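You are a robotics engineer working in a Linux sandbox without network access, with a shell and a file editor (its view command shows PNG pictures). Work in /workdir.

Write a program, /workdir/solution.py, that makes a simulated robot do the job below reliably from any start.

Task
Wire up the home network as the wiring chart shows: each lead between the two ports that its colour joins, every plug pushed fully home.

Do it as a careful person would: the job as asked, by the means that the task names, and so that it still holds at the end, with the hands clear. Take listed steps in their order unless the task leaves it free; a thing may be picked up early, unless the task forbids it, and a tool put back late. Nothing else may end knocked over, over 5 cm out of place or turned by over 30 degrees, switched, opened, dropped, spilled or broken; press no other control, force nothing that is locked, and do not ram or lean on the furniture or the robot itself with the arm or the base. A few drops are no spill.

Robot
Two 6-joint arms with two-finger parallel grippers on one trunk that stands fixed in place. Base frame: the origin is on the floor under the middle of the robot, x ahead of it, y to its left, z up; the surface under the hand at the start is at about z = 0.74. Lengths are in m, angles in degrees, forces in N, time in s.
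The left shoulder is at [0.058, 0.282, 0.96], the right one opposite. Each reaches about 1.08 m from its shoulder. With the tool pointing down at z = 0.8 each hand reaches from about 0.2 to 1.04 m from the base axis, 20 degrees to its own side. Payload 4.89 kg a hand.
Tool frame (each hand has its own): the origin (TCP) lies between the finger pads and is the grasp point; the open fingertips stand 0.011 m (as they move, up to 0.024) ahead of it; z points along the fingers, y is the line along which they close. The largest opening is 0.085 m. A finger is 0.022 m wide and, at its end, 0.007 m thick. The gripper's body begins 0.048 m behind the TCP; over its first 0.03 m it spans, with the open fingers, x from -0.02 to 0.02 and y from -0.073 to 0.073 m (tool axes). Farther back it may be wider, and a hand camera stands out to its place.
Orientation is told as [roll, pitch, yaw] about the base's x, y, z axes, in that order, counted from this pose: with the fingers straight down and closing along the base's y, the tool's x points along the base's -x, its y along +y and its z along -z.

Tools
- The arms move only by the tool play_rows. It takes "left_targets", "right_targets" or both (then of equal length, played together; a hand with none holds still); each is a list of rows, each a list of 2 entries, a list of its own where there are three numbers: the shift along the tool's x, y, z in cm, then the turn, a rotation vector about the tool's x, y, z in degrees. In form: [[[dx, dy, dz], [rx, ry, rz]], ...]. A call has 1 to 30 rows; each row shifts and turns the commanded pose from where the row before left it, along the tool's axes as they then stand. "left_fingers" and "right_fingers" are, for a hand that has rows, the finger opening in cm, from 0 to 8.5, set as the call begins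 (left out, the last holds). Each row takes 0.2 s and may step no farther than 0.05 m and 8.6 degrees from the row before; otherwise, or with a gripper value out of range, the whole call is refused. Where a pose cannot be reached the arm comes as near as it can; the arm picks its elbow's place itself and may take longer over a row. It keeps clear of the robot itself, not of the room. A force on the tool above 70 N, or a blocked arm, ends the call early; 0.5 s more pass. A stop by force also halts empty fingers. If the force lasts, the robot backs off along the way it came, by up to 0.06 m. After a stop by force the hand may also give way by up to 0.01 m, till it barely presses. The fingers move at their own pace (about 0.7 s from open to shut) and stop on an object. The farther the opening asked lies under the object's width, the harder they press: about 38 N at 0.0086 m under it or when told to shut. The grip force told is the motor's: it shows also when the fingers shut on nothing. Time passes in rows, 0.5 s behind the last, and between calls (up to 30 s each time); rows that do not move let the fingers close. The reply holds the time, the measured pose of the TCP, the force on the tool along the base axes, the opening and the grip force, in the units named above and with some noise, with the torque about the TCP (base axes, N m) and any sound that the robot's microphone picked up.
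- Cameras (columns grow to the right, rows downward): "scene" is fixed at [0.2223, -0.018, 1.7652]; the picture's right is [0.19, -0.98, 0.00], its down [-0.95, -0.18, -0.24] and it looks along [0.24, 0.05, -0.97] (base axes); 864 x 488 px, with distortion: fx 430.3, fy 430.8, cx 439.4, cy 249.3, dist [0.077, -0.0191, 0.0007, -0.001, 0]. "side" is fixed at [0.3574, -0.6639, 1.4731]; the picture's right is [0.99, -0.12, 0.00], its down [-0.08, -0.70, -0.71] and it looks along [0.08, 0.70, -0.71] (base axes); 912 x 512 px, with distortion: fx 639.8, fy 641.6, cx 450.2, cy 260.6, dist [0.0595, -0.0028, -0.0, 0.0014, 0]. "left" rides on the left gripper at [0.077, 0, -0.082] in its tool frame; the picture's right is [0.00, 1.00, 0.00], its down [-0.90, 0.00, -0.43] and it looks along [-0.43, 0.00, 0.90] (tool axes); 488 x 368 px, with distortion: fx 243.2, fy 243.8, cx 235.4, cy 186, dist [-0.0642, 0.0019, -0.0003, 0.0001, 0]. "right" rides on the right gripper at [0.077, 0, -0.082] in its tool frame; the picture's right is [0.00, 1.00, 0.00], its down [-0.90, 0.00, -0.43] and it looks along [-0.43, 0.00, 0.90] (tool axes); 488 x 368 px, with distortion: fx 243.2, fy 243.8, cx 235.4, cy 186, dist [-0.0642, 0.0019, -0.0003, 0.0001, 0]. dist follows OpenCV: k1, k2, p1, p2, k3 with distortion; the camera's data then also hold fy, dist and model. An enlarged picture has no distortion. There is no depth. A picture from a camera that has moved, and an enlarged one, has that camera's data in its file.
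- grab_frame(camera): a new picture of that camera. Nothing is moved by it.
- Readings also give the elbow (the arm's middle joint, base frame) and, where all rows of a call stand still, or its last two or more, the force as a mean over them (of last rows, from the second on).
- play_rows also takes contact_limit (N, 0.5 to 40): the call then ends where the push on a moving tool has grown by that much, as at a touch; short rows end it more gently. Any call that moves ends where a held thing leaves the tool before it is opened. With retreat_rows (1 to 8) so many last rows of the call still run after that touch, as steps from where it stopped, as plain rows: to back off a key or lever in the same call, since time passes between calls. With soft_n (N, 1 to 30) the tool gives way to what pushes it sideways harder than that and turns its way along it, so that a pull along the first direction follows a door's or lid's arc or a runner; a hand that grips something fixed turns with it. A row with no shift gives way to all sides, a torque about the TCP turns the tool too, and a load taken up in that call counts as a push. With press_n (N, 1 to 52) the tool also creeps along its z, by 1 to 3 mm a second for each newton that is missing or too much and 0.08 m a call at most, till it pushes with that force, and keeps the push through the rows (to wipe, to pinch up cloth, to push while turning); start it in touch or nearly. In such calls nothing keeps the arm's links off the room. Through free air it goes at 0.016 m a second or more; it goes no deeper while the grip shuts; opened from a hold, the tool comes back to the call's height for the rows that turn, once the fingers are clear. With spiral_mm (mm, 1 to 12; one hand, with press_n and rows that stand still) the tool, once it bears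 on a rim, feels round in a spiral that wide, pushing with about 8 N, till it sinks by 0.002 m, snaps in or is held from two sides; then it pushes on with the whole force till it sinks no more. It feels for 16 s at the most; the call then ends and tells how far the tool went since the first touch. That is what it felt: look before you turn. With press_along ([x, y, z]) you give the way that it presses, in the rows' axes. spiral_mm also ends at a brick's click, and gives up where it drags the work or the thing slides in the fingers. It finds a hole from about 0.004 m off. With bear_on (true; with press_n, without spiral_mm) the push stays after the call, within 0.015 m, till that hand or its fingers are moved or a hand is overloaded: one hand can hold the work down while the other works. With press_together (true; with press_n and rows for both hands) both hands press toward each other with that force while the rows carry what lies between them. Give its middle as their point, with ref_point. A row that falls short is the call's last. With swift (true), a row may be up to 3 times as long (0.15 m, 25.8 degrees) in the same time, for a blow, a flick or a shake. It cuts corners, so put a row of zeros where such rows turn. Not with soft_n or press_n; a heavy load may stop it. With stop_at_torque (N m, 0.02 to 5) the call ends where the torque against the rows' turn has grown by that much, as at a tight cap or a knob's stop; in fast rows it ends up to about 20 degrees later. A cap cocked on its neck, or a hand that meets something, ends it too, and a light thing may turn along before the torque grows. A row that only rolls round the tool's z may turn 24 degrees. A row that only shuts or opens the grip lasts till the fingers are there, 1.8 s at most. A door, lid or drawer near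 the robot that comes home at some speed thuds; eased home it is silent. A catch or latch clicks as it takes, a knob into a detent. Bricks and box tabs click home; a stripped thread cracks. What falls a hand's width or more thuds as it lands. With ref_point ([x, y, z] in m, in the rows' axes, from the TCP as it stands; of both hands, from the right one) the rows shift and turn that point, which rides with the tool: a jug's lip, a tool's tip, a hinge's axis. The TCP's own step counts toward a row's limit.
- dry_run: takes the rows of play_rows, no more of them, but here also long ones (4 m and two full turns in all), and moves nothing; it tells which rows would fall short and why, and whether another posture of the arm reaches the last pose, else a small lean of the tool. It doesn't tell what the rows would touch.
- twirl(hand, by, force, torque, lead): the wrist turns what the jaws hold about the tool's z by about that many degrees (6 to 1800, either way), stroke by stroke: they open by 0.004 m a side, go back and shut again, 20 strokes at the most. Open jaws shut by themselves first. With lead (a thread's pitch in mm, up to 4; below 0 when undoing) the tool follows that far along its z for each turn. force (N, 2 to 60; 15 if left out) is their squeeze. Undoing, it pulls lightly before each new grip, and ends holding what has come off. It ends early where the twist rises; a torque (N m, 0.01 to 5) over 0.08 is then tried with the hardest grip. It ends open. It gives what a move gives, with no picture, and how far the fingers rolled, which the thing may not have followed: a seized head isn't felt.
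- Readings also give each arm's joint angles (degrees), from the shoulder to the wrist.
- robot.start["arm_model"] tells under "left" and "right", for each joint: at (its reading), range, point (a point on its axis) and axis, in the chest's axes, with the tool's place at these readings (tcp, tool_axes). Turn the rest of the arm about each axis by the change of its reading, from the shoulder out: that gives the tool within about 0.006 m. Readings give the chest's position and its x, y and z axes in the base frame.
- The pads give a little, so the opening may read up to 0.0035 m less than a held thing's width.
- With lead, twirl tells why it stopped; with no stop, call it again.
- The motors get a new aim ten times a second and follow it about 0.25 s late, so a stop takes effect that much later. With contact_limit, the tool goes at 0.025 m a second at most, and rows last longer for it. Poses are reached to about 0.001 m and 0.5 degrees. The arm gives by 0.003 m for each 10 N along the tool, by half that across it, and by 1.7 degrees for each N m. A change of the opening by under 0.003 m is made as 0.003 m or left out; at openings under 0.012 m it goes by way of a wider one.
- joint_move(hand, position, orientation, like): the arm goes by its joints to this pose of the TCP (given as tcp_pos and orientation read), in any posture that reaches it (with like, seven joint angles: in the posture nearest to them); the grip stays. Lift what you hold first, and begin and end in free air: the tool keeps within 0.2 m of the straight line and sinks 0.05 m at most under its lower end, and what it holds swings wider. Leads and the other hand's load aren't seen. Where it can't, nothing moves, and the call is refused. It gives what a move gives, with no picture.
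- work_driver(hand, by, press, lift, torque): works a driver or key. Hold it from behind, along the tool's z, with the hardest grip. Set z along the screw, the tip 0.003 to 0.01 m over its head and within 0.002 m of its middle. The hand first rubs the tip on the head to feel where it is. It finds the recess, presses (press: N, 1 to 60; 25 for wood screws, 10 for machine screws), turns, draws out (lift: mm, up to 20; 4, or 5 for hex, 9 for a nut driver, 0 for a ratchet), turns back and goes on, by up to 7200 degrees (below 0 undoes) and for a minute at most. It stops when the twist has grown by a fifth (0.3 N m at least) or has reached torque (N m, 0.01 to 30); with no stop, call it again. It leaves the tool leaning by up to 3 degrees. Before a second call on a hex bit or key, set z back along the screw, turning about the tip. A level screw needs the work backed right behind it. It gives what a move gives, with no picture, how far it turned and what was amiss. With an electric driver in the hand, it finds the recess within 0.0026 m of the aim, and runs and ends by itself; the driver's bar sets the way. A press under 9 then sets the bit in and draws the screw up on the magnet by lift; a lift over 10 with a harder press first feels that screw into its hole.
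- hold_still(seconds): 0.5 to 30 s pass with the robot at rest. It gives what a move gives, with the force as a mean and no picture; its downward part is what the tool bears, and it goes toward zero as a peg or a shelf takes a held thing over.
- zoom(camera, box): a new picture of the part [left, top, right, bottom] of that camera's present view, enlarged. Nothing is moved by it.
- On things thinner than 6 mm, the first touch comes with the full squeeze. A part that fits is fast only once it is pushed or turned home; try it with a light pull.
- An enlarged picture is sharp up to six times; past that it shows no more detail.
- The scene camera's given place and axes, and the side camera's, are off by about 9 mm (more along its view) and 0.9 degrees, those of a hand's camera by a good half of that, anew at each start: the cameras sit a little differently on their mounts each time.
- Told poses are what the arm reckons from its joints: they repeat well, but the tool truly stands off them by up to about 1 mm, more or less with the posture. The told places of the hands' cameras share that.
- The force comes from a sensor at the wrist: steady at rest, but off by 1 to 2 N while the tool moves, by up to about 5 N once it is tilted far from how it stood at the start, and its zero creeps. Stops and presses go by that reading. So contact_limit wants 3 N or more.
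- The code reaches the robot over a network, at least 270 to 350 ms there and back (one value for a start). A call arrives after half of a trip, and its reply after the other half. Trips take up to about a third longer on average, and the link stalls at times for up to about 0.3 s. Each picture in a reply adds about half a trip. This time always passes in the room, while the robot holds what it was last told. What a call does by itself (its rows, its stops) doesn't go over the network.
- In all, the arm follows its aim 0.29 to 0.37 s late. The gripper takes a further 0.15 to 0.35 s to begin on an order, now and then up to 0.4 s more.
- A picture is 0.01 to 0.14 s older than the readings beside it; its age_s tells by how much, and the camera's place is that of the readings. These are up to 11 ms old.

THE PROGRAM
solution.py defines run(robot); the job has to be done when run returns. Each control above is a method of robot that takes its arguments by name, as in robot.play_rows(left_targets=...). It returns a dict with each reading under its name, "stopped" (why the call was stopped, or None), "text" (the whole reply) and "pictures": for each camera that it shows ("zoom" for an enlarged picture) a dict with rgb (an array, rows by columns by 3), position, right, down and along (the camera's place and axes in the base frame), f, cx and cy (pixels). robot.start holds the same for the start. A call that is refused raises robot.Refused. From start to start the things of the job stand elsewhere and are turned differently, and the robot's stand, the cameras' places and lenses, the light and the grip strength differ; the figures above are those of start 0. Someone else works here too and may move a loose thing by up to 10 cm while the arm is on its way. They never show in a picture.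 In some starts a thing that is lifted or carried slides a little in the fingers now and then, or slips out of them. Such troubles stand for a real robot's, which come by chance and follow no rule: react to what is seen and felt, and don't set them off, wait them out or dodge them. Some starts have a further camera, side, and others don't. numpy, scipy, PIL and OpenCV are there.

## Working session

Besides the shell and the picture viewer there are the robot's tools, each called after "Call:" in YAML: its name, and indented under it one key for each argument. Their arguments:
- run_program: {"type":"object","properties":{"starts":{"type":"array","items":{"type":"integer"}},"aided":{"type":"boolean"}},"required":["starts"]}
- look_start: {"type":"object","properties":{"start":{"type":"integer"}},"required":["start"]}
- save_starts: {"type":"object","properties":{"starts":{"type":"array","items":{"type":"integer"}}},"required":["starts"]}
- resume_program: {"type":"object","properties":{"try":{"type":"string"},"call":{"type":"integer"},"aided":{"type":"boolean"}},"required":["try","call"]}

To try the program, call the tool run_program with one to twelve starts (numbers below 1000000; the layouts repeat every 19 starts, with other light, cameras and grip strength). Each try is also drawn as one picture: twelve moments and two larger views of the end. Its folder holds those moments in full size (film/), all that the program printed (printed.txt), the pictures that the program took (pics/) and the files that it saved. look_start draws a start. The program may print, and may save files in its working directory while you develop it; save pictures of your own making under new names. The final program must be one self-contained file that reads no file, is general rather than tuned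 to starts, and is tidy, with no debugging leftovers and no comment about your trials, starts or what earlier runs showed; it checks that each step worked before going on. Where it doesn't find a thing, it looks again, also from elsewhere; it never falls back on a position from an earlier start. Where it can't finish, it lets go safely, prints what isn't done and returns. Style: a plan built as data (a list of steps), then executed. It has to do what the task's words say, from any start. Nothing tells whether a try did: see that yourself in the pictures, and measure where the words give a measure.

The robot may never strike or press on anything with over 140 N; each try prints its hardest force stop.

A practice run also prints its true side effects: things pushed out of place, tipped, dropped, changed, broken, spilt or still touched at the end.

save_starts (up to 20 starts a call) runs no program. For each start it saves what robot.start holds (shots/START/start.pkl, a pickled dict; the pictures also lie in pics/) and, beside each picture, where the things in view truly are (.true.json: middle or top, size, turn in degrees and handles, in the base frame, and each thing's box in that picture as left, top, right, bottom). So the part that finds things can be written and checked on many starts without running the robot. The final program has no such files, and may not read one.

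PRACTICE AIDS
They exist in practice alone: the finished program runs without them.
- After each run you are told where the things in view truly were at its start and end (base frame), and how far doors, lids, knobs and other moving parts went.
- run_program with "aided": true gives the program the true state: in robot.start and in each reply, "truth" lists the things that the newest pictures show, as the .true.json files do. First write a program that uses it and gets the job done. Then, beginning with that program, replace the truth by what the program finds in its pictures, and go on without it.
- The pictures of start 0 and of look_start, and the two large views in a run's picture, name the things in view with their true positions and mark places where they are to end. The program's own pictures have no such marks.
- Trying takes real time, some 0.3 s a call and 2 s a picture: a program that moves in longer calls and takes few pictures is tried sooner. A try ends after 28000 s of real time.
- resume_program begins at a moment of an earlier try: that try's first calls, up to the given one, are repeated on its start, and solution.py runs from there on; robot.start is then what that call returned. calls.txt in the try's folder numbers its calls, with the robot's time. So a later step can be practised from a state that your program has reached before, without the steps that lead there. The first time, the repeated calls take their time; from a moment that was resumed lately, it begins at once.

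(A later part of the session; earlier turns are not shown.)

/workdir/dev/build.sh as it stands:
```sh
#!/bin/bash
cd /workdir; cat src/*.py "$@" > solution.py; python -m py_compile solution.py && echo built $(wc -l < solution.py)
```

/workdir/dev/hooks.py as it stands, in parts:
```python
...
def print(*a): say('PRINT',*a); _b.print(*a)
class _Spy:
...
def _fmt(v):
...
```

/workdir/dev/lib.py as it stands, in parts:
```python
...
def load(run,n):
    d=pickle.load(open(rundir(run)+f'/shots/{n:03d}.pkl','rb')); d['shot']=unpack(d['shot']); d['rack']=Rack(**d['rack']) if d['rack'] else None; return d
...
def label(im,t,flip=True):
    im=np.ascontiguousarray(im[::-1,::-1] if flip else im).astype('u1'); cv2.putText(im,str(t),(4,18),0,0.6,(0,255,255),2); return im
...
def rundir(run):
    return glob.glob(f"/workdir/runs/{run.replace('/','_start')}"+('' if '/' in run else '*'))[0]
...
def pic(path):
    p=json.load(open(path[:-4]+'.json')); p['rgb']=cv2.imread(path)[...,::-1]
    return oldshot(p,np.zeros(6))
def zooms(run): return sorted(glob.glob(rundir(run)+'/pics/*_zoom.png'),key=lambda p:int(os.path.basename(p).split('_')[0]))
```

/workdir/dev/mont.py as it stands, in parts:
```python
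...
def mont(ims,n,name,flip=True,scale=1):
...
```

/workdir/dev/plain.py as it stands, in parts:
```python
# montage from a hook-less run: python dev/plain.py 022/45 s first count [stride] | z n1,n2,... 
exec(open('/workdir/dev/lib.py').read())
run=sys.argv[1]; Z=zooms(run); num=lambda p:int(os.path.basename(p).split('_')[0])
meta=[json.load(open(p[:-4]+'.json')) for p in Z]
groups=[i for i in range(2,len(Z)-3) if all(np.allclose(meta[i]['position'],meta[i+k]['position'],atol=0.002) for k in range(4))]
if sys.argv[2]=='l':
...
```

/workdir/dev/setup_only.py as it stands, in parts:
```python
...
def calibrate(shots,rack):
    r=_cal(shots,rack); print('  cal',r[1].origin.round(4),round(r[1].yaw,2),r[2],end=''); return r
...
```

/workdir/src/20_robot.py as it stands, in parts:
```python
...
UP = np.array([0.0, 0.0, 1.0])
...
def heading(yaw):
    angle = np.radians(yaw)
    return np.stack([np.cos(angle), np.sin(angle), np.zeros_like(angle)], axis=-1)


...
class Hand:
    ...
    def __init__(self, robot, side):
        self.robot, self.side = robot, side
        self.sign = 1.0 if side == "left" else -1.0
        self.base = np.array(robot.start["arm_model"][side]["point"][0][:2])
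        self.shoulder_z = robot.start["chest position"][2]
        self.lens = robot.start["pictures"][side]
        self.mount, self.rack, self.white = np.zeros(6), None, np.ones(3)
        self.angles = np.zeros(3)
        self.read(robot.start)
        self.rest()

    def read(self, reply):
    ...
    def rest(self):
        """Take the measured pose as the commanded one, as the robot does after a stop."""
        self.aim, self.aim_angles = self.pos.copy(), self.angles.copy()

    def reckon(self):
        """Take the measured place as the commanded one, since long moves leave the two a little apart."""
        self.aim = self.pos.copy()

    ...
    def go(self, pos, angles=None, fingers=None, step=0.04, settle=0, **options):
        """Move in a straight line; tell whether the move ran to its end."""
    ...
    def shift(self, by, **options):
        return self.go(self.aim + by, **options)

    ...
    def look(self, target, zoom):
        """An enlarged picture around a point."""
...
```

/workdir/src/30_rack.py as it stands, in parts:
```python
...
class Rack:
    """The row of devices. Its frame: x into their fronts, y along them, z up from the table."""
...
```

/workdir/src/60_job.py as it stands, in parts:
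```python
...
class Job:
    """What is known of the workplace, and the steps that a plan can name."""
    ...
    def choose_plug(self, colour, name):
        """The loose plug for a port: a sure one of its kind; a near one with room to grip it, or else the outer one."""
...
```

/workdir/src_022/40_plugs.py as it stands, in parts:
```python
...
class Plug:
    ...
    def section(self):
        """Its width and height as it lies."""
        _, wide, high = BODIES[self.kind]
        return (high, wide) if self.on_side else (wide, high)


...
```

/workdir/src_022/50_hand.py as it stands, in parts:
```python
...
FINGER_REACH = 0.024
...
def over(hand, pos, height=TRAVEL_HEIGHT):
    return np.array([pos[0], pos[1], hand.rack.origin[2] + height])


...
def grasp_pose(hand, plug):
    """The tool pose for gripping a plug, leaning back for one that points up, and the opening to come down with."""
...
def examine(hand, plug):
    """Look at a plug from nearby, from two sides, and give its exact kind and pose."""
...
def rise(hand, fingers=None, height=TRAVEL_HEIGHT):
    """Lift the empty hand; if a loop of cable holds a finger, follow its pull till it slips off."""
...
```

Call:
run_program:
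  starts: [59,40,53,34,74,45,46,60,89,52,30,42]
  aided: true

```text
start 59: the program ran to its end; ended at 56 s after 28 calls; force stops 0; side effects: none; picture: runs/024_start59/film.png
truly, at the start (base frame, m): black lead middle [0.441, 0.008, 0.743]; black plug middle [0.463, 0.148, 0.746], turned -14.0 degrees; black plug middle [0.501, 0.135, 0.746], turned -12.0 degrees; red lead middle [0.361, -0.192, 0.741]; red plug middle [0.387, -0.331, 0.746], turned -161.0 degrees; red plug middle [0.425, -0.318, 0.746], turned -161.0 degrees; white lead middle [0.433, 0.103, 0.744]; white plug middle [0.447, 0.242, 0.745], turned -14.0 degrees; white plug middle [0.486, 0.233, 0.746], turned -14.0 degrees; blue lead middle [0.492, -0.051, 0.743]; blue plug middle [0.508, -0.192, 0.746], turned -167.0 degrees; blue plug middle [0.547, -0.185, 0.746], turned -166.0 degrees; yellow lead middle [0.645, 0.037, 0.742]; yellow plug middle [0.623, 0.178, 0.746], turned 1.0 degrees; yellow plug middle [0.663, 0.179, 0.746], turned 1.0 degrees; main board middle [0.623, -0.475, 0.769], turned -90.0 degrees
truly, at the end (base frame, m): black lead middle [0.441, 0.008, 0.743]; black plug middle [0.463, 0.148, 0.746], turned -14.0 degrees; black plug middle [0.501, 0.135, 0.746], turned -12.0 degrees; red lead middle [0.361, -0.192, 0.741]; red plug middle [0.387, -0.331, 0.746], turned -161.0 degrees; red plug middle [0.425, -0.318, 0.746], turned -161.0 degrees; white lead middle [0.433, 0.103, 0.744]; white plug middle [0.447, 0.242, 0.745], turned -14.0 degrees; white plug middle [0.486, 0.233, 0.746], turned -14.0 degrees; blue lead middle [0.492, -0.051, 0.743]; blue plug middle [0.508, -0.192, 0.746], turned -167.0 degrees; blue plug middle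 [0.547, -0.185, 0.746], turned -166.0 degrees; yellow lead middle [0.645, 0.037, 0.742]; yellow plug middle [0.623, 0.178, 0.746], turned 1.0 degrees; yellow plug middle [0.663, 0.179, 0.746], turned 1.0 degrees; spacer middle [0.448, -0.391, 0.746], turned 90.0 degrees
  found (array([ 0.707, -0.045]), np.float64(0.0))  found (array([ 0.701, -0.042]), np.float64(0.0))  cal [ 0.7073 -0.0412  0.7399] 0.05 47[]

start 40: the program ran to its end; ended at 57 s after 28 calls; force stops 0; side effects: none; picture: runs/024_start40/film.png
truly, at the start (base frame, m): black lead middle [0.441, 0.008, 0.743]; black plug middle [0.463, 0.148, 0.746], turned -14.0 degrees; black plug middle [0.501, 0.135, 0.746], turned -12.0 degrees; red lead middle [0.361, -0.192, 0.741]; red plug middle [0.387, -0.331, 0.746], turned -161.0 degrees; red plug middle [0.425, -0.318, 0.746], turned -161.0 degrees; white lead middle [0.433, 0.103, 0.744]; white plug middle [0.447, 0.242, 0.745], turned -14.0 degrees; white plug middle [0.486, 0.232, 0.746], turned -14.0 degrees; blue lead middle [0.492, -0.051, 0.743]; blue plug middle [0.507, -0.192, 0.746], turned -167.0 degrees; blue plug middle [0.547, -0.185, 0.746], turned -166.0 degrees; yellow lead middle [0.645, 0.037, 0.742]; yellow plug middle [0.623, 0.178, 0.746], turned 1.0 degrees; yellow plug middle [0.663, 0.179, 0.746], turned 1.0 degrees; spacer middle [0.448, -0.391, 0.746], turned 90.0 degrees
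truly, at the end (base frame, m): black lead middle [0.441, 0.008, 0.743]; black plug middle [0.463, 0.148, 0.746], turned -14.0 degrees; black plug middle [0.501, 0.135, 0.746], turned -12.0 degrees; red lead middle [0.361, -0.192, 0.741]; red plug middle [0.387, -0.331, 0.746], turned -161.0 degrees; red plug middle [0.425, -0.318, 0.746], turned -161.0 degrees; white lead middle [0.433, 0.103, 0.744]; white plug middle [0.447, 0.242, 0.745], turned -14.0 degrees; white plug middle [0.486, 0.232, 0.746], turned -14.0 degrees; blue lead middle [0.492, -0.051, 0.743]; blue plug middle [0.507, -0.192, 0.746], turned -167.0 degrees; blue plug middle [0.547, -0.185, 0.746], turned -166.0 degrees; yellow lead middle [0.645, 0.037, 0.742]; yellow plug middle [0.623, 0.178, 0.746], turned 1.0 degrees; yellow plug middle [0.663, 0.179, 0.746], turned 1.0 degrees; spacer middle [0.448, -0.391, 0.746], turned 90.0 degrees
  found (array([ 0.71 , -0.042]), np.float64(0.0))  found (array([ 0.7  , -0.043]), np.float64(-1.0))  cal [ 0.7078 -0.0402  0.7389] 0.05 49[]

start 53: the program ran to its end; ended at 58 s after 28 calls; force stops 0; side effects: none; picture: runs/024_start53/film.png
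truly, at the start (base frame, m): black lead middle [0.586, 0.134, 0.742]; black plug middle [0.581, 0.275, 0.746], turned -6.0 degrees; black plug middle [0.621, 0.271, 0.746], turned -6.0 degrees; red lead middle [0.369, 0.016, 0.742]; red plug middle [0.384, -0.125, 0.746], turned -166.0 degrees; red plug middle [0.423, -0.114, 0.746], turned -166.0 degrees; white lead middle [0.392, 0.174, 0.744]; white plug middle [0.409, 0.314, 0.745], turned -14.0 degrees; white plug middle [0.447, 0.304, 0.746], turned -13.0 degrees; blue lead middle [0.638, 0.023, 0.742]; blue plug middle [0.617, -0.119, 0.746], turned 180.0 degrees; blue plug middle [0.657, -0.119, 0.746], turned 180.0 degrees; yellow lead middle [0.606, 0.224, 0.744]; yellow plug middle [0.573, 0.362, 0.746], turned 2.0 degrees; yellow plug middle [0.613, 0.364, 0.746], turned 2.0 degrees; spacer middle [0.448, -0.291, 0.746], turned 90.0 degrees
truly, at the end (base frame, m): black lead middle [0.586, 0.134, 0.742]; black plug middle [0.581, 0.275, 0.746], turned -6.0 degrees; black plug middle [0.621, 0.271, 0.746], turned -6.0 degrees; red lead middle [0.369, 0.016, 0.742]; red plug middle [0.384, -0.125, 0.746], turned -166.0 degrees; red plug middle [0.423, -0.114, 0.746], turned -166.0 degrees; white lead middle [0.392, 0.174, 0.744]; white plug middle [0.409, 0.314, 0.745], turned -14.0 degrees; white plug middle [0.447, 0.304, 0.746], turned -13.0 degrees; blue lead middle [0.638, 0.023, 0.742]; blue plug middle [0.617, -0.119, 0.746], turned 180.0 degrees; blue plug middle [0.657, -0.119, 0.746], turned 180.0 degrees; yellow lead middle [0.606, 0.224, 0.744]; yellow plug middle [0.573, 0.362, 0.746], turned 2.0 degrees; yellow plug middle [0.613, 0.364, 0.746], turned 2.0 degrees; spacer middle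 [0.448, -0.291, 0.746], turned 90.0 degrees
  found (array([0.71 , 0.063]), np.float64(0.0))  found (array([0.714, 0.059]), np.float64(-1.0))  cal [0.7069 0.0595 0.7398] -0.07 46[]

start 34: the program ran to its end; ended at 58 s after 28 calls; force stops 0; side effects: none; picture: runs/024_start34/film.png
truly, at the start (base frame, m): black lead middle [0.586, 0.134, 0.742]; black plug middle [0.581, 0.275, 0.746], turned -6.0 degrees; black plug middle [0.621, 0.271, 0.746], turned -6.0 degrees; red lead middle [0.369, 0.016, 0.742]; red plug middle [0.384, -0.125, 0.746], turned -166.0 degrees; red plug middle [0.423, -0.114, 0.746], turned -166.0 degrees; white lead middle [0.392, 0.174, 0.744]; white plug middle [0.409, 0.314, 0.745], turned -14.0 degrees; white plug middle [0.447, 0.304, 0.746], turned -13.0 degrees; blue lead middle [0.638, 0.023, 0.742]; blue plug middle [0.617, -0.119, 0.746], turned 180.0 degrees; blue plug middle [0.657, -0.119, 0.746], turned 180.0 degrees; yellow lead middle [0.606, 0.224, 0.744]; yellow plug middle [0.573, 0.362, 0.746], turned 2.0 degrees; yellow plug middle [0.613, 0.364, 0.746], turned 2.0 degrees; spacer middle [0.448, -0.291, 0.746], turned 90.0 degrees
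truly, at the end (base frame, m): black lead middle [0.586, 0.134, 0.742]; black plug middle [0.581, 0.275, 0.746], turned -6.0 degrees; black plug middle [0.621, 0.271, 0.746], turned -6.0 degrees; red lead middle [0.369, 0.016, 0.742]; red plug middle [0.384, -0.125, 0.746], turned -166.0 degrees; red plug middle [0.423, -0.114, 0.746], turned -166.0 degrees; white lead middle [0.392, 0.174, 0.744]; white plug middle [0.409, 0.314, 0.745], turned -14.0 degrees; white plug middle [0.447, 0.304, 0.746], turned -13.0 degrees; blue lead middle [0.638, 0.023, 0.742]; blue plug middle [0.617, -0.119, 0.746], turned 180.0 degrees; blue plug middle [0.657, -0.119, 0.746], turned 180.0 degrees; yellow lead middle [0.606, 0.224, 0.744]; yellow plug middle [0.573, 0.362, 0.746], turned 2.0 degrees; yellow plug middle [0.613, 0.364, 0.746], turned 2.0 degrees; spacer middle [0.448, -0.291, 0.746], turned 90.0 degrees
  found (array([0.713, 0.06 ]), np.float64(0.0))  found (array([0.71 , 0.057]), np.float64(0.0))  cal [0.7077 0.0591 0.7396] 0.07 46[]

start 74: the program ran to its end; ended at 57 s after 28 calls; force stops 0; side effects: none; picture: runs/024_start74/film.png
truly, at the start (base frame, m): black lead middle [0.477, 0.193, 0.744]; black plug middle [0.402, 0.312, 0.746], turned 21.0 degrees; black plug middle [0.44, 0.33, 0.746], turned 26.0 degrees; red lead middle [0.322, -0.035, 0.742]; red plug middle [0.3, -0.174, 0.746], turned 179.0 degrees; red plug middle [0.34, -0.175, 0.746], turned 179.0 degrees; white lead middle [0.252, 0.217, 0.739]; white plug middle [0.299, 0.35, 0.745], turned -28.0 degrees; white plug middle [0.334, 0.332, 0.746], turned -28.0 degrees; blue lead middle [0.561, 0.028, 0.742]; blue plug middle [0.513, -0.107, 0.746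], turned 169.0 degrees; blue plug middle [0.552, -0.115, 0.746], turned 169.0 degrees; yellow lead middle [0.5, 0.228, 0.743]; yellow plug middle [0.555, 0.359, 0.746], turned -30.0 degrees; yellow plug middle [0.59, 0.339, 0.746], turned -31.0 degrees; wiring chart middle [0.839, 0.065, 0.948], turned -90.0 degrees
truly, at the end (base frame, m): black lead middle [0.477, 0.193, 0.744]; black plug middle [0.402, 0.312, 0.746], turned 21.0 degrees; black plug middle [0.44, 0.33, 0.746], turned 26.0 degrees; red lead middle [0.322, -0.035, 0.742]; red plug middle [0.3, -0.174, 0.746], turned 179.0 degrees; red plug middle [0.34, -0.175, 0.746], turned 179.0 degrees; white lead middle [0.252, 0.217, 0.739]; white plug middle [0.299, 0.35, 0.745], turned -28.0 degrees; white plug middle [0.334, 0.332, 0.746], turned -28.0 degrees; blue lead middle [0.561, 0.028, 0.742]; blue plug middle [0.513, -0.107, 0.746], turned 169.0 degrees; blue plug middle [0.552, -0.115, 0.746], turned 169.0 degrees; yellow lead middle [0.5, 0.228, 0.743]; yellow plug middle [0.555, 0.359, 0.746], turned -30.0 degrees; yellow plug middle [0.59, 0.339, 0.746], turned -31.0 degrees; spacer middle [0.348, -0.291, 0.746], turned 90.0 degrees
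  found (array([0.611, 0.066]), np.float64(0.0))  found (array([0.604, 0.047]), np.float64(-2.0))  cal [0.6067 0.0592 0.7396] 0.03 47[]

start 45: the program ran to its end; ended at 63 s after 28 calls; force stops 0; side effects: none; picture: runs/024_start45/film.png
truly, at the start (base frame, m): black lead middle [0.417, 0.106, 0.743]; black plug middle [0.434, 0.245, 0.746], turned -10.0 degrees; black plug middle [0.473, 0.236, 0.746], turned -11.0 degrees; red lead middle [0.315, -0.107, 0.742]; red plug middle [0.326, -0.248, 0.746], turned -167.0 degrees; red plug middle [0.365, -0.239, 0.746], turned -167.0 degrees; white lead middle [0.442, 0.073, 0.744]; white plug middle [0.349, 0.186, 0.745], turned 23.0 degrees; white plug middle [0.399, 0.203, 0.746], turned 39.0 degrees; blue lead middle [0.513, -0.153, 0.742]; blue plug middle [0.41, -0.254, 0.746], turned 143.0 degrees; blue plug middle [0.443, -0.277, 0.746], turned 143.0 degrees; yellow lead middle [0.577, 0.053, 0.742]; yellow plug middle [0.542, 0.189, 0.746], turned 5.0 degrees; yellow plug middle [0.582, 0.198, 0.746], turned 5.0 degrees; wiring chart middle [0.841, 0.014, 0.948], turned -90.0 degrees
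truly, at the end (base frame, m): black lead middle [0.417, 0.106, 0.743]; black plug middle [0.434, 0.245, 0.746], turned -10.0 degrees; black plug middle [0.473, 0.236, 0.746], turned -11.0 degrees; red lead middle [0.315, -0.107, 0.742]; red plug middle [0.326, -0.248, 0.746], turned -167.0 degrees; red plug middle [0.365, -0.239, 0.746], turned -167.0 degrees; white lead middle [0.442, 0.073, 0.744]; white plug middle [0.349, 0.186, 0.745], turned 23.0 degrees; white plug middle [0.399, 0.203, 0.746], turned 39.0 degrees; blue lead middle [0.513, -0.153, 0.742]; blue plug middle [0.41, -0.254, 0.746], turned 143.0 degrees; blue plug middle [0.443, -0.277, 0.746], turned 143.0 degrees; yellow lead middle [0.577, 0.053, 0.742]; yellow plug middle [0.542, 0.189, 0.746], turned 5.0 degrees; yellow plug middle [0.582, 0.198, 0.746], turned 5.0 degrees; spacer middle [0.348, -0.341, 0.746], turned 90.0 degrees
  found (array([0.605, 0.015]), np.float64(0.0))  found (array([0.611, 0.013]), np.float64(-2.0))  cal [0.6063 0.0086 0.7402] -0.02 45[]

start 46: the program ran to its end; ended at 61 s after 28 calls; force stops 0; side effects: none; picture: runs/024_start46/film.png
truly, at the start (base frame, m): black lead middle [0.521, 0.223, 0.743]; black plug middle [0.477, 0.358, 0.746], turned 10.0 degrees; black plug middle [0.517, 0.365, 0.746], turned 10.0 degrees; red lead middle [0.475, 0.051, 0.743]; red plug middle [0.413, -0.076, 0.746], turned 162.0 degrees; red plug middle [0.452, -0.088, 0.746], turned 163.0 degrees; white lead middle [0.362, 0.211, 0.742]; white plug middle [0.396, 0.348, 0.745], turned -22.0 degrees; white plug middle [0.433, 0.334, 0.746], turned -22.0 degrees; blue lead middle [0.607, 0.067, 0.742]; blue plug middle [0.543, -0.055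, 0.746], turned 152.0 degrees; blue plug middle [0.578, -0.075, 0.746], turned 152.0 degrees; yellow lead middle [0.621, 0.24, 0.744]; yellow plug middle [0.582, 0.372, 0.746], turned 18.0 degrees; yellow plug middle [0.62, 0.384, 0.746], turned 18.0 degrees; folded red t-shirt middle [0.494, 0.611, 0.792], turned -90.0 degrees
truly, at the end (base frame, m): black lead middle [0.521, 0.223, 0.743]; black plug middle [0.477, 0.358, 0.746], turned 10.0 degrees; black plug middle [0.517, 0.365, 0.746], turned 10.0 degrees; red lead middle [0.475, 0.051, 0.743]; red plug middle [0.413, -0.076, 0.746], turned 162.0 degrees; red plug middle [0.452, -0.088, 0.746], turned 163.0 degrees; white lead middle [0.362, 0.211, 0.742]; white plug middle [0.396, 0.348, 0.745], turned -22.0 degrees; white plug middle [0.433, 0.334, 0.746], turned -22.0 degrees; blue lead middle [0.607, 0.067, 0.742]; blue plug middle [0.543, -0.055, 0.746], turned 152.0 degrees; blue plug middle [0.578, -0.075, 0.746], turned 152.0 degrees; yellow lead middle [0.621, 0.24, 0.744]; yellow plug middle [0.582, 0.372, 0.746], turned 18.0 degrees; yellow plug middle [0.62, 0.384, 0.746], turned 18.0 degrees; spacer middle [0.398, -0.241, 0.746], turned 90.0 degrees
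  found (array([0.651, 0.111]), np.float64(-2.0))  found (array([0.66 , 0.102]), np.float64(-2.0))  cal [0.658  0.1096 0.7409] -0.08 48[]

start 60: the program ran to its end; ended at 56 s after 28 calls; force stops 0; side effects: none; picture: runs/024_start60/film.png
truly, at the start (base frame, m): black lead middle [0.341, 0.124, 0.744]; black plug middle [0.378, 0.26, 0.746], turned -24.0 degrees; black plug middle [0.415, 0.246, 0.746], turned -25.0 degrees; red lead middle [0.403, 0.007, 0.743]; red plug middle [0.312, -0.104, 0.746], turned 146.0 degrees; red plug middle [0.35, -0.121, 0.746], turned 156.0 degrees; white lead middle [0.369, 0.198, 0.742]; white plug middle [0.271, 0.3, 0.745], turned 35.0 degrees; white plug middle [0.304, 0.323, 0.746], turned 35.0 degrees; blue lead middle [0.393, 0.024, 0.745]; blue plug middle [0.409, -0.123, 0.747], turned -166.0 degrees; blue plug middle [0.446, -0.103, 0.746], turned -171.0 degrees; yellow lead middle [0.525, 0.163, 0.742]; yellow plug middle [0.477, 0.293, 0.746], turned 21.0 degrees; yellow plug middle [0.515, 0.307, 0.746], turned 21.0 degrees; wiring chart middle [0.79, 0.064, 0.948], turned -91.0 degrees
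truly, at the end (base frame, m): black lead middle [0.341, 0.124, 0.744]; black plug middle [0.378, 0.26, 0.746], turned -24.0 degrees; black plug middle [0.415, 0.246, 0.746], turned -25.0 degrees; red lead middle [0.403, 0.007, 0.743]; red plug middle [0.312, -0.104, 0.746], turned 146.0 degrees; red plug middle [0.35, -0.121, 0.746], turned 156.0 degrees; white lead middle [0.369, 0.198, 0.742]; white plug middle [0.271, 0.3, 0.745], turned 35.0 degrees; white plug middle [0.304, 0.323, 0.746], turned 35.0 degrees; blue lead middle [0.393, 0.024, 0.745]; blue plug middle [0.409, -0.123, 0.747], turned -166.0 degrees; blue plug middle [0.446, -0.103, 0.746], turned -171.0 degrees; yellow lead middle [0.525, 0.163, 0.742]; yellow plug middle [0.477, 0.293, 0.746], turned 21.0 degrees; yellow plug middle [0.515, 0.307, 0.746], turned 21.0 degrees; spacer middle [0.298, -0.291, 0.746], turned 90.0 degrees
  found (array([0.557, 0.057]), np.float64(0.0))  found (array([0.555, 0.047]), np.float64(-1.0))  cal [0.5573 0.0603 0.7402] 0.01 46[]

start 89: the program ran to its end; ended at 57 s after 28 calls; force stops 0; side effects: none; picture: runs/024_start89/film.png
truly, at the start (base frame, m): black lead middle [0.423, 0.074, 0.742]; black plug middle [0.362, 0.201, 0.746], turned 17.0 degrees; black plug middle [0.4, 0.213, 0.746], turned 17.0 degrees; red lead middle [0.34, -0.066, 0.743]; red plug middle [0.276, -0.191, 0.746], turned 163.0 degrees; red plug middle [0.314, -0.206, 0.746], turned 161.0 degrees; white lead middle [0.308, 0.008, 0.743]; white plug middle [0.272, 0.144, 0.745], turned 7.0 degrees; white plug middle [0.311, 0.149, 0.746], turned 5.0 degrees; blue lead middle [0.505, -0.152, 0.742]; blue plug middle [0.464, -0.282, 0.746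], turned 157.0 degrees; blue plug middle [0.501, -0.297, 0.746], turned 157.0 degrees; yellow lead middle [0.529, 0.087, 0.742]; yellow plug middle [0.506, 0.228, 0.746], turned 1.0 degrees; yellow plug middle [0.546, 0.229, 0.746], turned 1.0 degrees; main board middle [0.473, -0.475, 0.769], turned -90.0 degrees
truly, at the end (base frame, m): black lead middle [0.423, 0.074, 0.742]; black plug middle [0.362, 0.201, 0.746], turned 17.0 degrees; black plug middle [0.4, 0.213, 0.746], turned 17.0 degrees; red lead middle [0.34, -0.066, 0.743]; red plug middle [0.276, -0.191, 0.746], turned 163.0 degrees; red plug middle [0.314, -0.206, 0.746], turned 161.0 degrees; white lead middle [0.308, 0.008, 0.743]; white plug middle [0.272, 0.144, 0.745], turned 7.0 degrees; white plug middle [0.311, 0.149, 0.746], turned 5.0 degrees; blue lead middle [0.505, -0.152, 0.742]; blue plug middle [0.464, -0.282, 0.746], turned 157.0 degrees; blue plug middle [0.501, -0.297, 0.746], turned 157.0 degrees; yellow lead middle [0.529, 0.087, 0.742]; yellow plug middle [0.506, 0.228, 0.746], turned 1.0 degrees; yellow plug middle [0.546, 0.229, 0.746], turned 1.0 degrees; spacer middle [0.298, -0.391, 0.746], turned 90.0 degrees
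  found (array([ 0.555, -0.048]), np.float64(-2.0))  found (array([ 0.555, -0.035]), np.float64(1.0))  cal [ 0.5583 -0.0395  0.7396] -0.01 46[]

start 52: the program ran to its end; ended at 57 s after 28 calls; force stops 0; side effects: none; picture: runs/024_start52/film.png
truly, at the start (base frame, m): black lead middle [0.481, 0.092, 0.742]; black plug middle [0.472, 0.233, 0.746], turned -5.0 degrees; black plug middle [0.512, 0.23, 0.746], turned -5.0 degrees; red lead middle [0.442, -0.108, 0.742]; red plug middle [0.339, -0.204, 0.746], turned 142.0 degrees; red plug middle [0.37, -0.229, 0.746], turned 142.0 degrees; white lead middle [0.351, 0.065, 0.742]; white plug middle [0.41, 0.193, 0.745], turned -33.0 degrees; white plug middle [0.444, 0.172, 0.746], turned -33.0 degrees; blue lead middle [0.603, -0.198, 0.742]; blue plug middle [0.531, -0.316, 0.746], turned 147.0 degrees; blue plug middle [0.564, -0.337, 0.746], turned 147.0 degrees; yellow lead middle [0.63, 0.015, 0.742]; yellow plug middle [0.602, 0.145, 0.746], turned 21.0 degrees; yellow plug middle [0.64, 0.16, 0.746], turned 21.0 degrees; main board middle [0.573, -0.475, 0.769], turned -90.0 degrees
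truly, at the end (base frame, m): black lead middle [0.481, 0.092, 0.742]; black plug middle [0.472, 0.233, 0.746], turned -5.0 degrees; black plug middle [0.512, 0.23, 0.746], turned -5.0 degrees; red lead middle [0.442, -0.108, 0.742]; red plug middle [0.339, -0.204, 0.746], turned 142.0 degrees; red plug middle [0.37, -0.229, 0.746], turned 142.0 degrees; white lead middle [0.351, 0.065, 0.742]; white plug middle [0.41, 0.193, 0.745], turned -33.0 degrees; white plug middle [0.444, 0.172, 0.746], turned -33.0 degrees; blue lead middle [0.603, -0.198, 0.742]; blue plug middle [0.531, -0.316, 0.746], turned 147.0 degrees; blue plug middle [0.564, -0.337, 0.746], turned 147.0 degrees; yellow lead middle [0.63, 0.015, 0.742]; yellow plug middle [0.602, 0.145, 0.746], turned 21.0 degrees; yellow plug middle [0.64, 0.16, 0.746], turned 21.0 degrees; spacer middle [0.398, -0.391, 0.746], turned 90.0 degrees
  found (array([ 0.658, -0.033]), np.float64(-2.0))  found (array([ 0.658, -0.045]), np.float64(-1.0))  cal [ 0.6569 -0.0378  0.7397] 0.14 46[]

start 30: the program ran to its end; ended at 58 s after 28 calls; force stops 0; side effects: none; picture: runs/024_start30/film.png
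truly, at the start (base frame, m): black lead middle [0.57, 0.132, 0.742]; black plug middle [0.574, 0.273, 0.746], turned -10.0 degrees; black plug middle [0.613, 0.266, 0.746], turned -10.0 degrees; red lead middle [0.432, -0.071, 0.742]; red plug middle [0.38, -0.203, 0.746], turned 167.0 degrees; red plug middle [0.419, -0.212, 0.746], turned 167.0 degrees; white lead middle [0.367, 0.208, 0.742]; white plug middle [0.354, 0.349, 0.745], turned -3.0 degrees; white plug middle [0.394, 0.347, 0.746], turned -3.0 degrees; blue lead middle [0.63, -0.079, 0.742]; blue plug middle [0.601, -0.209, 0.746], turned 158.0 degrees; blue plug middle [0.638, -0.224, 0.746], turned 158.0 degrees; yellow lead middle [0.461, 0.225, 0.742]; yellow plug middle [0.505, 0.361, 0.746], turned -26.0 degrees; yellow plug middle [0.541, 0.344, 0.746], turned -26.0 degrees; folded red t-shirt middle [0.494, 0.561, 0.792], turned -90.0 degrees
truly, at the end (base frame, m): black lead middle [0.57, 0.132, 0.742]; black plug middle [0.574, 0.273, 0.746], turned -10.0 degrees; black plug middle [0.613, 0.266, 0.746], turned -10.0 degrees; red lead middle [0.432, -0.071, 0.742]; red plug middle [0.38, -0.203, 0.746], turned 167.0 degrees; red plug middle [0.419, -0.212, 0.746], turned 167.0 degrees; white lead middle [0.367, 0.208, 0.742]; white plug middle [0.354, 0.349, 0.745], turned -3.0 degrees; white plug middle [0.394, 0.347, 0.746], turned -3.0 degrees; blue lead middle [0.63, -0.079, 0.742]; blue plug middle [0.601, -0.209, 0.746], turned 158.0 degrees; blue plug middle [0.638, -0.224, 0.746], turned 158.0 degrees; yellow lead middle [0.461, 0.225, 0.742]; yellow plug middle [0.505, 0.361, 0.746], turned -26.0 degrees; yellow plug middle [0.541, 0.344, 0.746], turned -26.0 degrees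; spacer middle [0.398, -0.291, 0.746], turned 90.0 degrees
  found (array([0.66 , 0.069]), np.float64(-1.0))  found (array([0.667, 0.05 ]), np.float64(-2.0))  cal [0.6574 0.0599 0.7407] -0.04 46[]

start 42: the program ran to its end; ended at 56 s after 28 calls; force stops 0; side effects: none; picture: runs/024_start42/film.png
truly, at the start (base frame, m): black lead middle [0.397, 0.149, 0.742]; black plug middle [0.425, 0.288, 0.746], turned -19.0 degrees; black plug middle [0.462, 0.275, 0.746], turned -19.0 degrees; red lead middle [0.374, -0.025, 0.744]; red plug middle [0.338, -0.161, 0.746], turned 174.0 degrees; red plug middle [0.377, -0.166, 0.746], turned 174.0 degrees; white lead middle [0.328, 0.163, 0.742]; white plug middle [0.339, 0.304, 0.745], turned -13.0 degrees; white plug middle [0.378, 0.296, 0.746], turned -13.0 degrees; blue lead middle [0.523, -0.143, 0.742]; blue plug middle [0.431, -0.252, 0.746], turned 148.0 degrees; blue plug middle [0.464, -0.273, 0.746], turned 148.0 degrees; yellow lead middle [0.538, 0.049, 0.742]; yellow plug middle [0.502, 0.178, 0.746], turned 23.0 degrees; yellow plug middle [0.538, 0.194, 0.746], turned 23.0 degrees; wiring chart middle [0.839, 0.015, 0.948], turned -90.0 degrees
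truly, at the end (base frame, m): black lead middle [0.397, 0.149, 0.742]; black plug middle [0.425, 0.288, 0.746], turned -19.0 degrees; black plug middle [0.462, 0.275, 0.746], turned -19.0 degrees; red lead middle [0.374, -0.025, 0.744]; red plug middle [0.338, -0.161, 0.746], turned 174.0 degrees; red plug middle [0.377, -0.166, 0.746], turned 174.0 degrees; white lead middle [0.328, 0.163, 0.742]; white plug middle [0.339, 0.304, 0.745], turned -13.0 degrees; white plug middle [0.378, 0.296, 0.746], turned -13.0 degrees; blue lead middle [0.523, -0.143, 0.742]; blue plug middle [0.431, -0.252, 0.746], turned 148.0 degrees; blue plug middle [0.464, -0.273, 0.746], turned 148.0 degrees; yellow lead middle [0.538, 0.049, 0.742]; yellow plug middle [0.502, 0.178, 0.746], turned 23.0 degrees; yellow plug middle [0.538, 0.194, 0.746], turned 23.0 degrees; spacer middle [0.348, -0.341, 0.746], turned 90.0 degrees
  found (array([0.614, 0.01 ]), np.float64(-2.0))  found (array([0.602, 0.   ]), np.float64(0.0))  cal [0.6082 0.0096 0.7403] -0.01 46[]
```

```bash
cd /workdir && cat > dev/mkres.py <<'EOF'
# python dev/mkres.py 022/45  -> dev/state_022_45.py with the calibration of that run; prints the call before each survey
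exec(open('/workdir/dev/lib.py').read())
run=sys.argv[1]; Z=zooms(run); num=lambda p:int(os.path.basename(p).split('_')[0])
calls=[l.split() for l in open(rundir(run)+'/calls.txt')]; zc=[int(c[0]) for c in calls if c[-1]=='zoom']
assert len(zc)==len(Z),(len(zc),len(Z))
st=pickle.load(open('/workdir/shots/45/start.pkl','rb'))
rack=Rack(np.array([float(sys.argv[2]),float(sys.argv[3]),0.74]),0.0); S={}
for side,k in (('right',2),('left',11)):
    mount,r,n=calibrate([pic(p) for p in Z[k:k+8]],rack); w=np.median(pic(Z[k+8]).rgb.reshape(-1,3),axis=0); w/=w.mean()
    lens=json.load(open(rundir(run)+f'/pics/000_{side}.json'))
    S[side]=dict(mount=mount.tolist(),origin=r.origin.tolist(),yaw=r.yaw,offsets={k:float(v) for k,v in r.offsets.items()},white=w.tolist(),lens={k:lens[k] for k in ('f','cx','cy','dist')},point=[list(map(float,st['arm_model'][side]['point'][0]))])
    print(side,r.origin,n)
open(f"/workdir/dev/state_{run.replace('/','_')}.py",'w').write('\nSTATE='+repr(S)+'''
def resumed(robot,side,seated):
    class P:
        start={**robot.start,'arm_model':{s:{'point':STATE[s]['point']} for s in STATE},'chest position':[0,0,0.96],
               'pictures':{s:{**STATE[s]['lens'],'rgb':np.zeros((368,488,3))} for s in STATE}}
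        def __getattr__(s,k): return getattr(robot,k)
    job=Job(P())
    for s,h in job.hands.items():
        d=STATE[s]; h.mount=np.array(d['mount']); h.white=np.array(d['white']); h.rack=Rack(np.array(d['origin']),d['yaw'],d['offsets'])
    job.hand=job.hands[side]; job.seated=set(seated); job.pushed_at=set(seated)
    return job
''')
meta=[json.load(open(p[:-4]+'.json')) for p in Z]
print([(num(Z[i]),zc[i]-1,'L' if meta[i]['position'][1]>rack.origin[1] else 'R') for i in range(2,len(Z)-3) if all(np.allclose(meta[i]['position'],meta[i+k]['position'],atol=0.002) for k in range(4)) and not np.allclose(meta[i]['position'],meta[i-1]['position'],atol=0.002)])
EOF
python dev/mkres.py 022/45 0.6075 0.01; C=4 CELL=0.0019 python dev/plain.py 022/45 s 44 23 2
```

```text
right [0.6063 0.0087 0.7397] 42
left [0.6085 0.0096 0.7395] 46
[(69, 52, 'L'), (122, 95, 'L'), (147, 116, 'R'), (185, 149, 'R'), (227, 187, 'R'), (269, 226, 'L'), (307, 261, 'L'), (330, 283, 'L'), (345, 297, 'L'), (371, 321, 'R'), (393, 342, 'R'), (409, 357, 'L'), (425, 372, 'L'), (440, 386, 'L'), (462, 407, 'L'), (484, 428, 'L'), (503, 447, 'R'), (524, 467, 'R'), (566, 508, 'L'), (600, 540, 'L'), (642, 581, 'R'), (687, 625, 'L'), (709, 646, 'L'), (730, 667, 'L'), (748, 684, 'L'), (770, 705, 'L'), (795, 730, 'L'), (805, 740, 'L'), (820, 754, 'L'), (848, 781, 'R'), (871, 804, 'L'), (885, 817, 'L'), (895, 827, 'R'), (956, 887, 'L'), (974, 904, 'L'), (987, 917, 'L'), (997, 927, 'R'), (1012, 942, 'L'), (1029, 958, 'L'), (1039, 968, 'L'), (1049, 978, 'R'), (1064, 993, 'L'), (1081, 1010, 'L')]
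```

View /workdir/view/show.png

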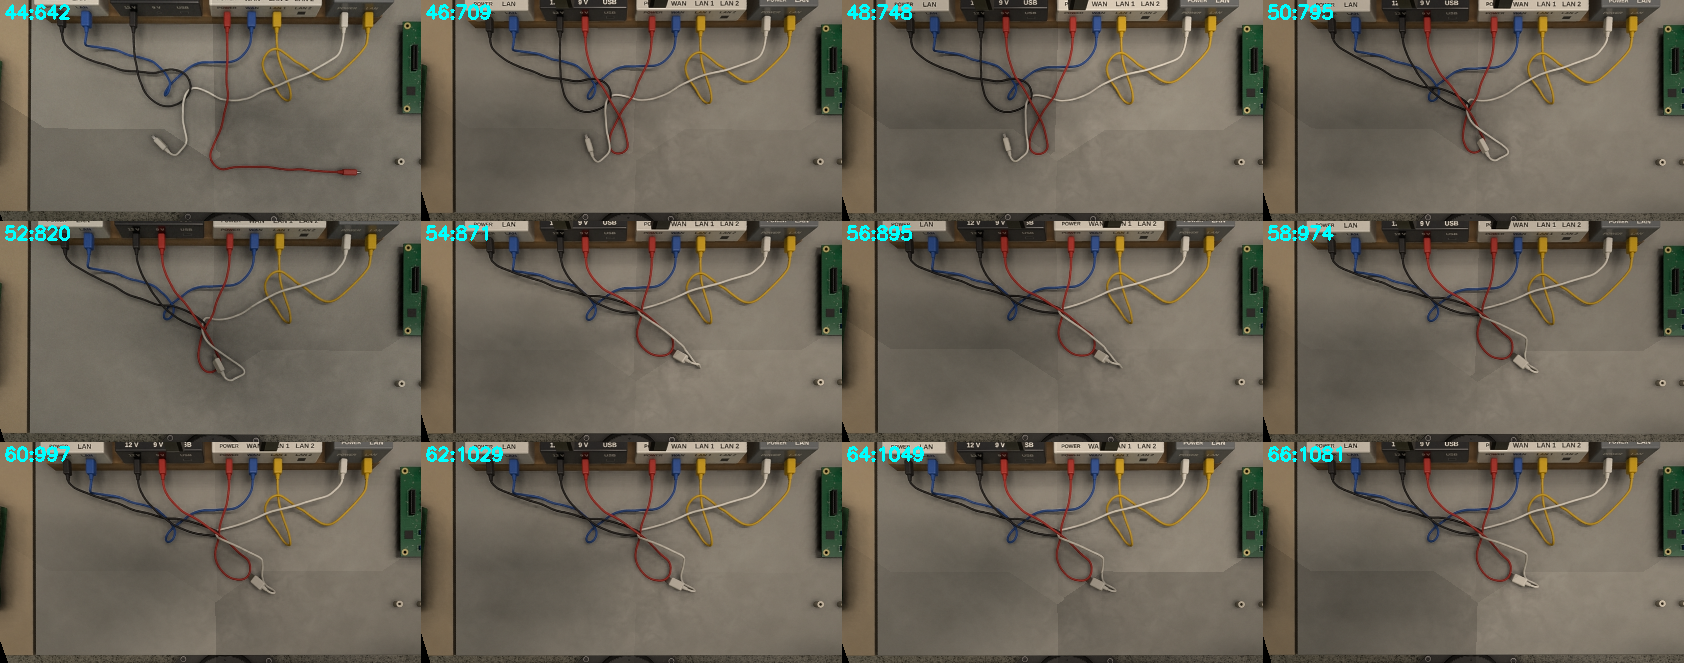

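```bash
cd /workdir && cat > dev/exp_common.py <<'EOF'

SEATED45=['router LAN 1','drive LAN','router WAN','modem LAN','drive POWER']
def see(job,plug=None):
    if plug is None: plug=job.choose_plug('white','battery USB')
    try: p=examine(job.hand,plug)
    except Setback:
        p=examine(job.hand,job.choose_plug('white','battery USB'))
    print('SEE',_fmt(p)); return p
def topple(hand,plug,side,far=0.03,press=4.0):
    pos,angles,_=grasp_pose(hand,plug); angles=angles*UP
    pos=plug.middle+(plug.section[1]/2+FINGER_REACH)*UP
    left=heading(plug.angles[2]+90.0)*side
    pos=pos-0.003*left
    hand.go(over(hand,pos),angles,fingers=0.0,settle=1); hand.reckon()
    if hand.go(pos+0.008*UP,step=0.005,contact_limit=4.0):
        hand.go(over(hand,pos,0.006+FINGER_REACH),step=0.001,contact_limit=3.0)
    z0=hand.pos[2]-0.74-FINGER_REACH
    hand.shift(far*left,step=0.001,press_n=press); hand.rest()
    print('topple',side,'z',round(z0*1000,1),'->',round((hand.pos[2]-0.74-FINGER_REACH)*1000,1),hand.force)
    hand.look(hand.pos-0.03*UP,2.8)
    rise(hand)
EOF
cat > dev/exp1.py <<'EOF'

def run(robot):
    job=resumed(_Spy(robot),'left',SEATED45)
    p=see(job)
    for side in (1,-1,-1,1):
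        if not p.on_side: break
        topple(job.hand,p,side); p=see(job,p)
EOF
dev/build.sh dev/hooks.py dev/state_022_45.py dev/exp_common.py dev/exp1.py
```

```text
built 1676
```

Call:
resume_program:
  try: "022_start45"
  call: 261
  aided: true

```text
start 45: the program ran to its end; ended at 830 s after 69 calls; force stops 0; side effects: none; picture: runs/025_start45/film.png
truly, at the start (base frame, m): black lead middle [0.417, 0.106, 0.743]; black plug middle [0.434, 0.245, 0.746], turned -10.0 degrees; black plug middle [0.473, 0.236, 0.746], turned -11.0 degrees; red lead middle [0.315, -0.107, 0.742]; red plug middle [0.326, -0.248, 0.746], turned -167.0 degrees; red plug middle [0.365, -0.239, 0.746], turned -167.0 degrees; white lead middle [0.442, 0.073, 0.744]; white plug middle [0.349, 0.186, 0.745], turned 23.0 degrees; white plug middle [0.399, 0.203, 0.746], turned 39.0 degrees; blue lead middle [0.513, -0.153, 0.742]; blue plug middle [0.41, -0.254, 0.746], turned 143.0 degrees; blue plug middle [0.443, -0.277, 0.746], turned 143.0 degrees; yellow lead middle [0.577, 0.053, 0.742]; yellow plug middle [0.542, 0.189, 0.746], turned 5.0 degrees; yellow plug middle [0.582, 0.198, 0.746], turned 5.0 degrees; wiring chart middle [0.841, 0.014, 0.948], turned -90.0 degrees
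truly, at the end (base frame, m): black lead middle [0.422, 0.104, 0.744]; black plug middle [0.434, 0.245, 0.746], turned -11.0 degrees; black plug middle [0.473, 0.236, 0.746], turned -11.0 degrees; red lead middle [0.315, -0.107, 0.742]; red plug middle [0.326, -0.248, 0.746], turned -167.0 degrees; red plug middle [0.365, -0.239, 0.746], turned -168.0 degrees; white lead middle [0.467, -0.052, 0.759]; white plug middle [0.321, 0.151, 0.748], turned -137.0 degrees; white plug middle [0.594, -0.22, 0.786], turned -90.0 degrees; blue lead middle [0.529, 0.095, 0.762]; blue plug middle [0.596, 0.233, 0.786], turned 90.0 degrees; blue plug middle [0.596, -0.058, 0.786], turned -90.0 degrees; yellow lead middle [0.519, -0.141, 0.77]; yellow plug middle [0.596, -0.102, 0.786], turned -90.0 degrees; yellow plug middle [0.596, -0.262, 0.786], turned -90.0 degrees; folded white t-shirt middle [0.45, 0.505, 0.771], turned -89.0 degrees
SEE <white usb [345.3 167.3 748. ] [ 90.4   0.  117.3] s0.98>
topple 1 z 16.7 -> 16.6 [2.6 0.5 3.5]
SEE <white usb [322.2 152.3 748. ] [ 90.4   0.  120.4] s0.98>
topple -1 z 16.6 -> 16.6 [-0.5 -0.2  5.6]
SEE <white usb [338.9 161.2 748. ] [ 89.4   0.  113.3] s0.95>
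topple -1 z 16.5 -> 7.4 [-0.8 -0.2  0.1]
SEE <white usb [345.5 163.3 748. ] [ 89.6   0.  110.2] s0.91>
topple 1 z 16.5 -> 16.5 [2.6 2.6 5.9]
SEE <white usb [321.8 151.4 748. ] [ 90.4   0.  119.2] s0.97>
```

Call:
resume_program:
  try: "022_start45"
  call: 428
  aided: true

```text
start 45: the program crashed; ended at 1126 s after 1 calls; force stops 0; side effects: none; picture: runs/026_start45/film.png
truly, at the start (base frame, m): black lead middle [0.417, 0.106, 0.743]; black plug middle [0.434, 0.245, 0.746], turned -10.0 degrees; black plug middle [0.473, 0.236, 0.746], turned -11.0 degrees; red lead middle [0.315, -0.107, 0.742]; red plug middle [0.326, -0.248, 0.746], turned -167.0 degrees; red plug middle [0.365, -0.239, 0.746], turned -167.0 degrees; white lead middle [0.442, 0.073, 0.744]; white plug middle [0.349, 0.186, 0.745], turned 23.0 degrees; white plug middle [0.399, 0.203, 0.746], turned 39.0 degrees; blue lead middle [0.513, -0.153, 0.742]; blue plug middle [0.41, -0.254, 0.746], turned 143.0 degrees; blue plug middle [0.443, -0.277, 0.746], turned 143.0 degrees; yellow lead middle [0.577, 0.053, 0.742]; yellow plug middle [0.542, 0.189, 0.746], turned 5.0 degrees; yellow plug middle [0.582, 0.198, 0.746], turned 5.0 degrees; wiring chart middle [0.841, 0.014, 0.948], turned -90.0 degrees
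truly, at the end (base frame, m): black lead middle [0.4, 0.068, 0.748]; black plug middle [0.425, 0.21, 0.746], turned -18.0 degrees; black plug middle [0.463, 0.191, 0.746], turned -18.0 degrees; red lead middle [0.315, -0.107, 0.742]; red plug middle [0.326, -0.248, 0.746], turned -167.0 degrees; red plug middle [0.365, -0.239, 0.746], turned -167.0 degrees; white lead middle [0.408, -0.077, 0.763]; white plug middle [0.293, 0.06, 0.749], turned -78.0 degrees; white plug middle [0.594, -0.22, 0.786], turned -91.0 degrees; blue lead middle [0.529, 0.095, 0.762]; blue plug middle [0.596, 0.233, 0.786], turned 90.0 degrees; blue plug middle [0.596, -0.058, 0.786], turned -90.0 degrees; yellow lead middle [0.518, -0.145, 0.77]; yellow plug middle [0.596, -0.102, 0.786], turned -90.0 degrees; yellow plug middle [0.596, -0.262, 0.786], turned -90.0 degrees
Traceback (most recent call last):
  File "solution.py", line 1673, in run
    p=see(job)
  File "solution.py", line 1652, in see
    if plug is None: plug=job.choose_plug('white','battery USB')
                          ~~~~~~~~~~~~~~~^^^^^^^^^^^^^^^^^^^^^^^
  File "solution.py", line 1243, in choose_plug
    self.survey()
    ~~~~~~~~~~~^^
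  File "solution.py", line 1204, in survey
    raise Setback("the hand did not get over the table")
<run_path>.Setback: the hand did not get over the table
```

```bash
cd /workdir && sed -i "s/job.hand=job.hands\[side\]/job.hand=max(job.hands.values(),key=lambda h:h.pos[0])/" dev/state_022_45.py dev/mkres.py && python - <<'EOF'
exec(open('/workdir/dev/lib.py').read())
ims=[]
for n in range(1,30):
    try: d=load('025/45',n)
    except FileNotFoundError: break
    if d['by']=='topple': ims.append(label(d['shot'].rgb,n))
mont(ims,4,'/workdir/view/show.png',False,0.8)
EOF
grep -v "stop at" runs/025_start45/out.txt | cut -c1-160 | tail -20
```

```text
[  654 c2 p1] start
[  654 c5 p4] loose_plugs  white -> (<white barrel [344.6 169.7 746.5] [  0.   0. 120.] s0.76>) 
[  664 c9 p6] examine left -> <white usb [345.3 167.3 748. ] [ 90.4   0.  117.3] s0.98> err [1.4 0.1 0. ] yaw 166.3 tilt 90
[  664 c9 p6] PRINT SEE <white usb [345.3 167.3 748. ] [ 90.4   0.  117.3] s0.98>
[  683 c13 p6] PRINT topple 1 z 16.7 -> 16.6 [2.6 0.5 3.5]
[  693 c19 p9] examine left <white usb [345.3 167.3 748. ] [ 90.4   0.  117.3] s0.98> SETBACK no loose plug where one seemed to lie
[  709 c25 p13] loose_plugs  white -> (<white barrel [322.5 153.7 746.5] [  0.   0. 120.] s0.81>) 
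[  719 c29 p15] examine left -> <white usb [322.2 152.3 748. ] [ 90.4   0.  120.4] s0.98> err [1.3 0.1 0. ] yaw 166.4 tilt 90
[  719 c29 p15] PRINT SEE <white usb [322.2 152.3 748. ] [ 90.4   0.  120.4] s0.98>
[  737 c33 p15] PRINT topple -1 z 16.6 -> 16.6 [-0.5 -0.2  5.6]
[  746 c39 p18] examine left -> <white usb [338.9 161.2 748. ] [ 89.4   0.  113.3] s0.95> err [ 1. -0.  0.] yaw 167.3 tilt 90
[  746 c39 p18] PRINT SEE <white usb [338.9 161.2 748. ] [ 89.4   0.  113.3] s0.95>
[  765 c43 p18] PRINT topple -1 z 16.5 -> 7.4 [-0.8 -0.2  0.1]
[  775 c49 p21] examine left -> <white usb [345.5 163.3 748. ] [ 89.6   0.  110.2] s0.91> err [ 0.6  0.1 -1. ] yaw -179.8 tilt 90
[  775 c49 p21] PRINT SEE <white usb [345.5 163.3 748. ] [ 89.6   0.  110.2] s0.91>
[  794 c53 p21] PRINT topple 1 z 16.5 -> 16.5 [2.6 2.6 5.9]
[  803 c59 p24] examine left <white usb [345.5 163.3 748. ] [ 89.6   0.  110.2] s0.91> SETBACK no loose plug where one seemed to lie
[  819 c65 p28] loose_plugs  white -> (<white barrel [321.5 153.7 746.5] [  0.   0. 120.] s0.81>) 
[  830 c69 p30] examine left -> <white usb [321.8 151.4 748. ] [ 90.4   0.  119.2] s0.97> err [0.9 0.2 0. ] yaw 166.2 tilt 90
[  830 c69 p30] PRINT SEE <white usb [321.8 151.4 748. ] [ 90.4   0.  119.2] s0.97>
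```

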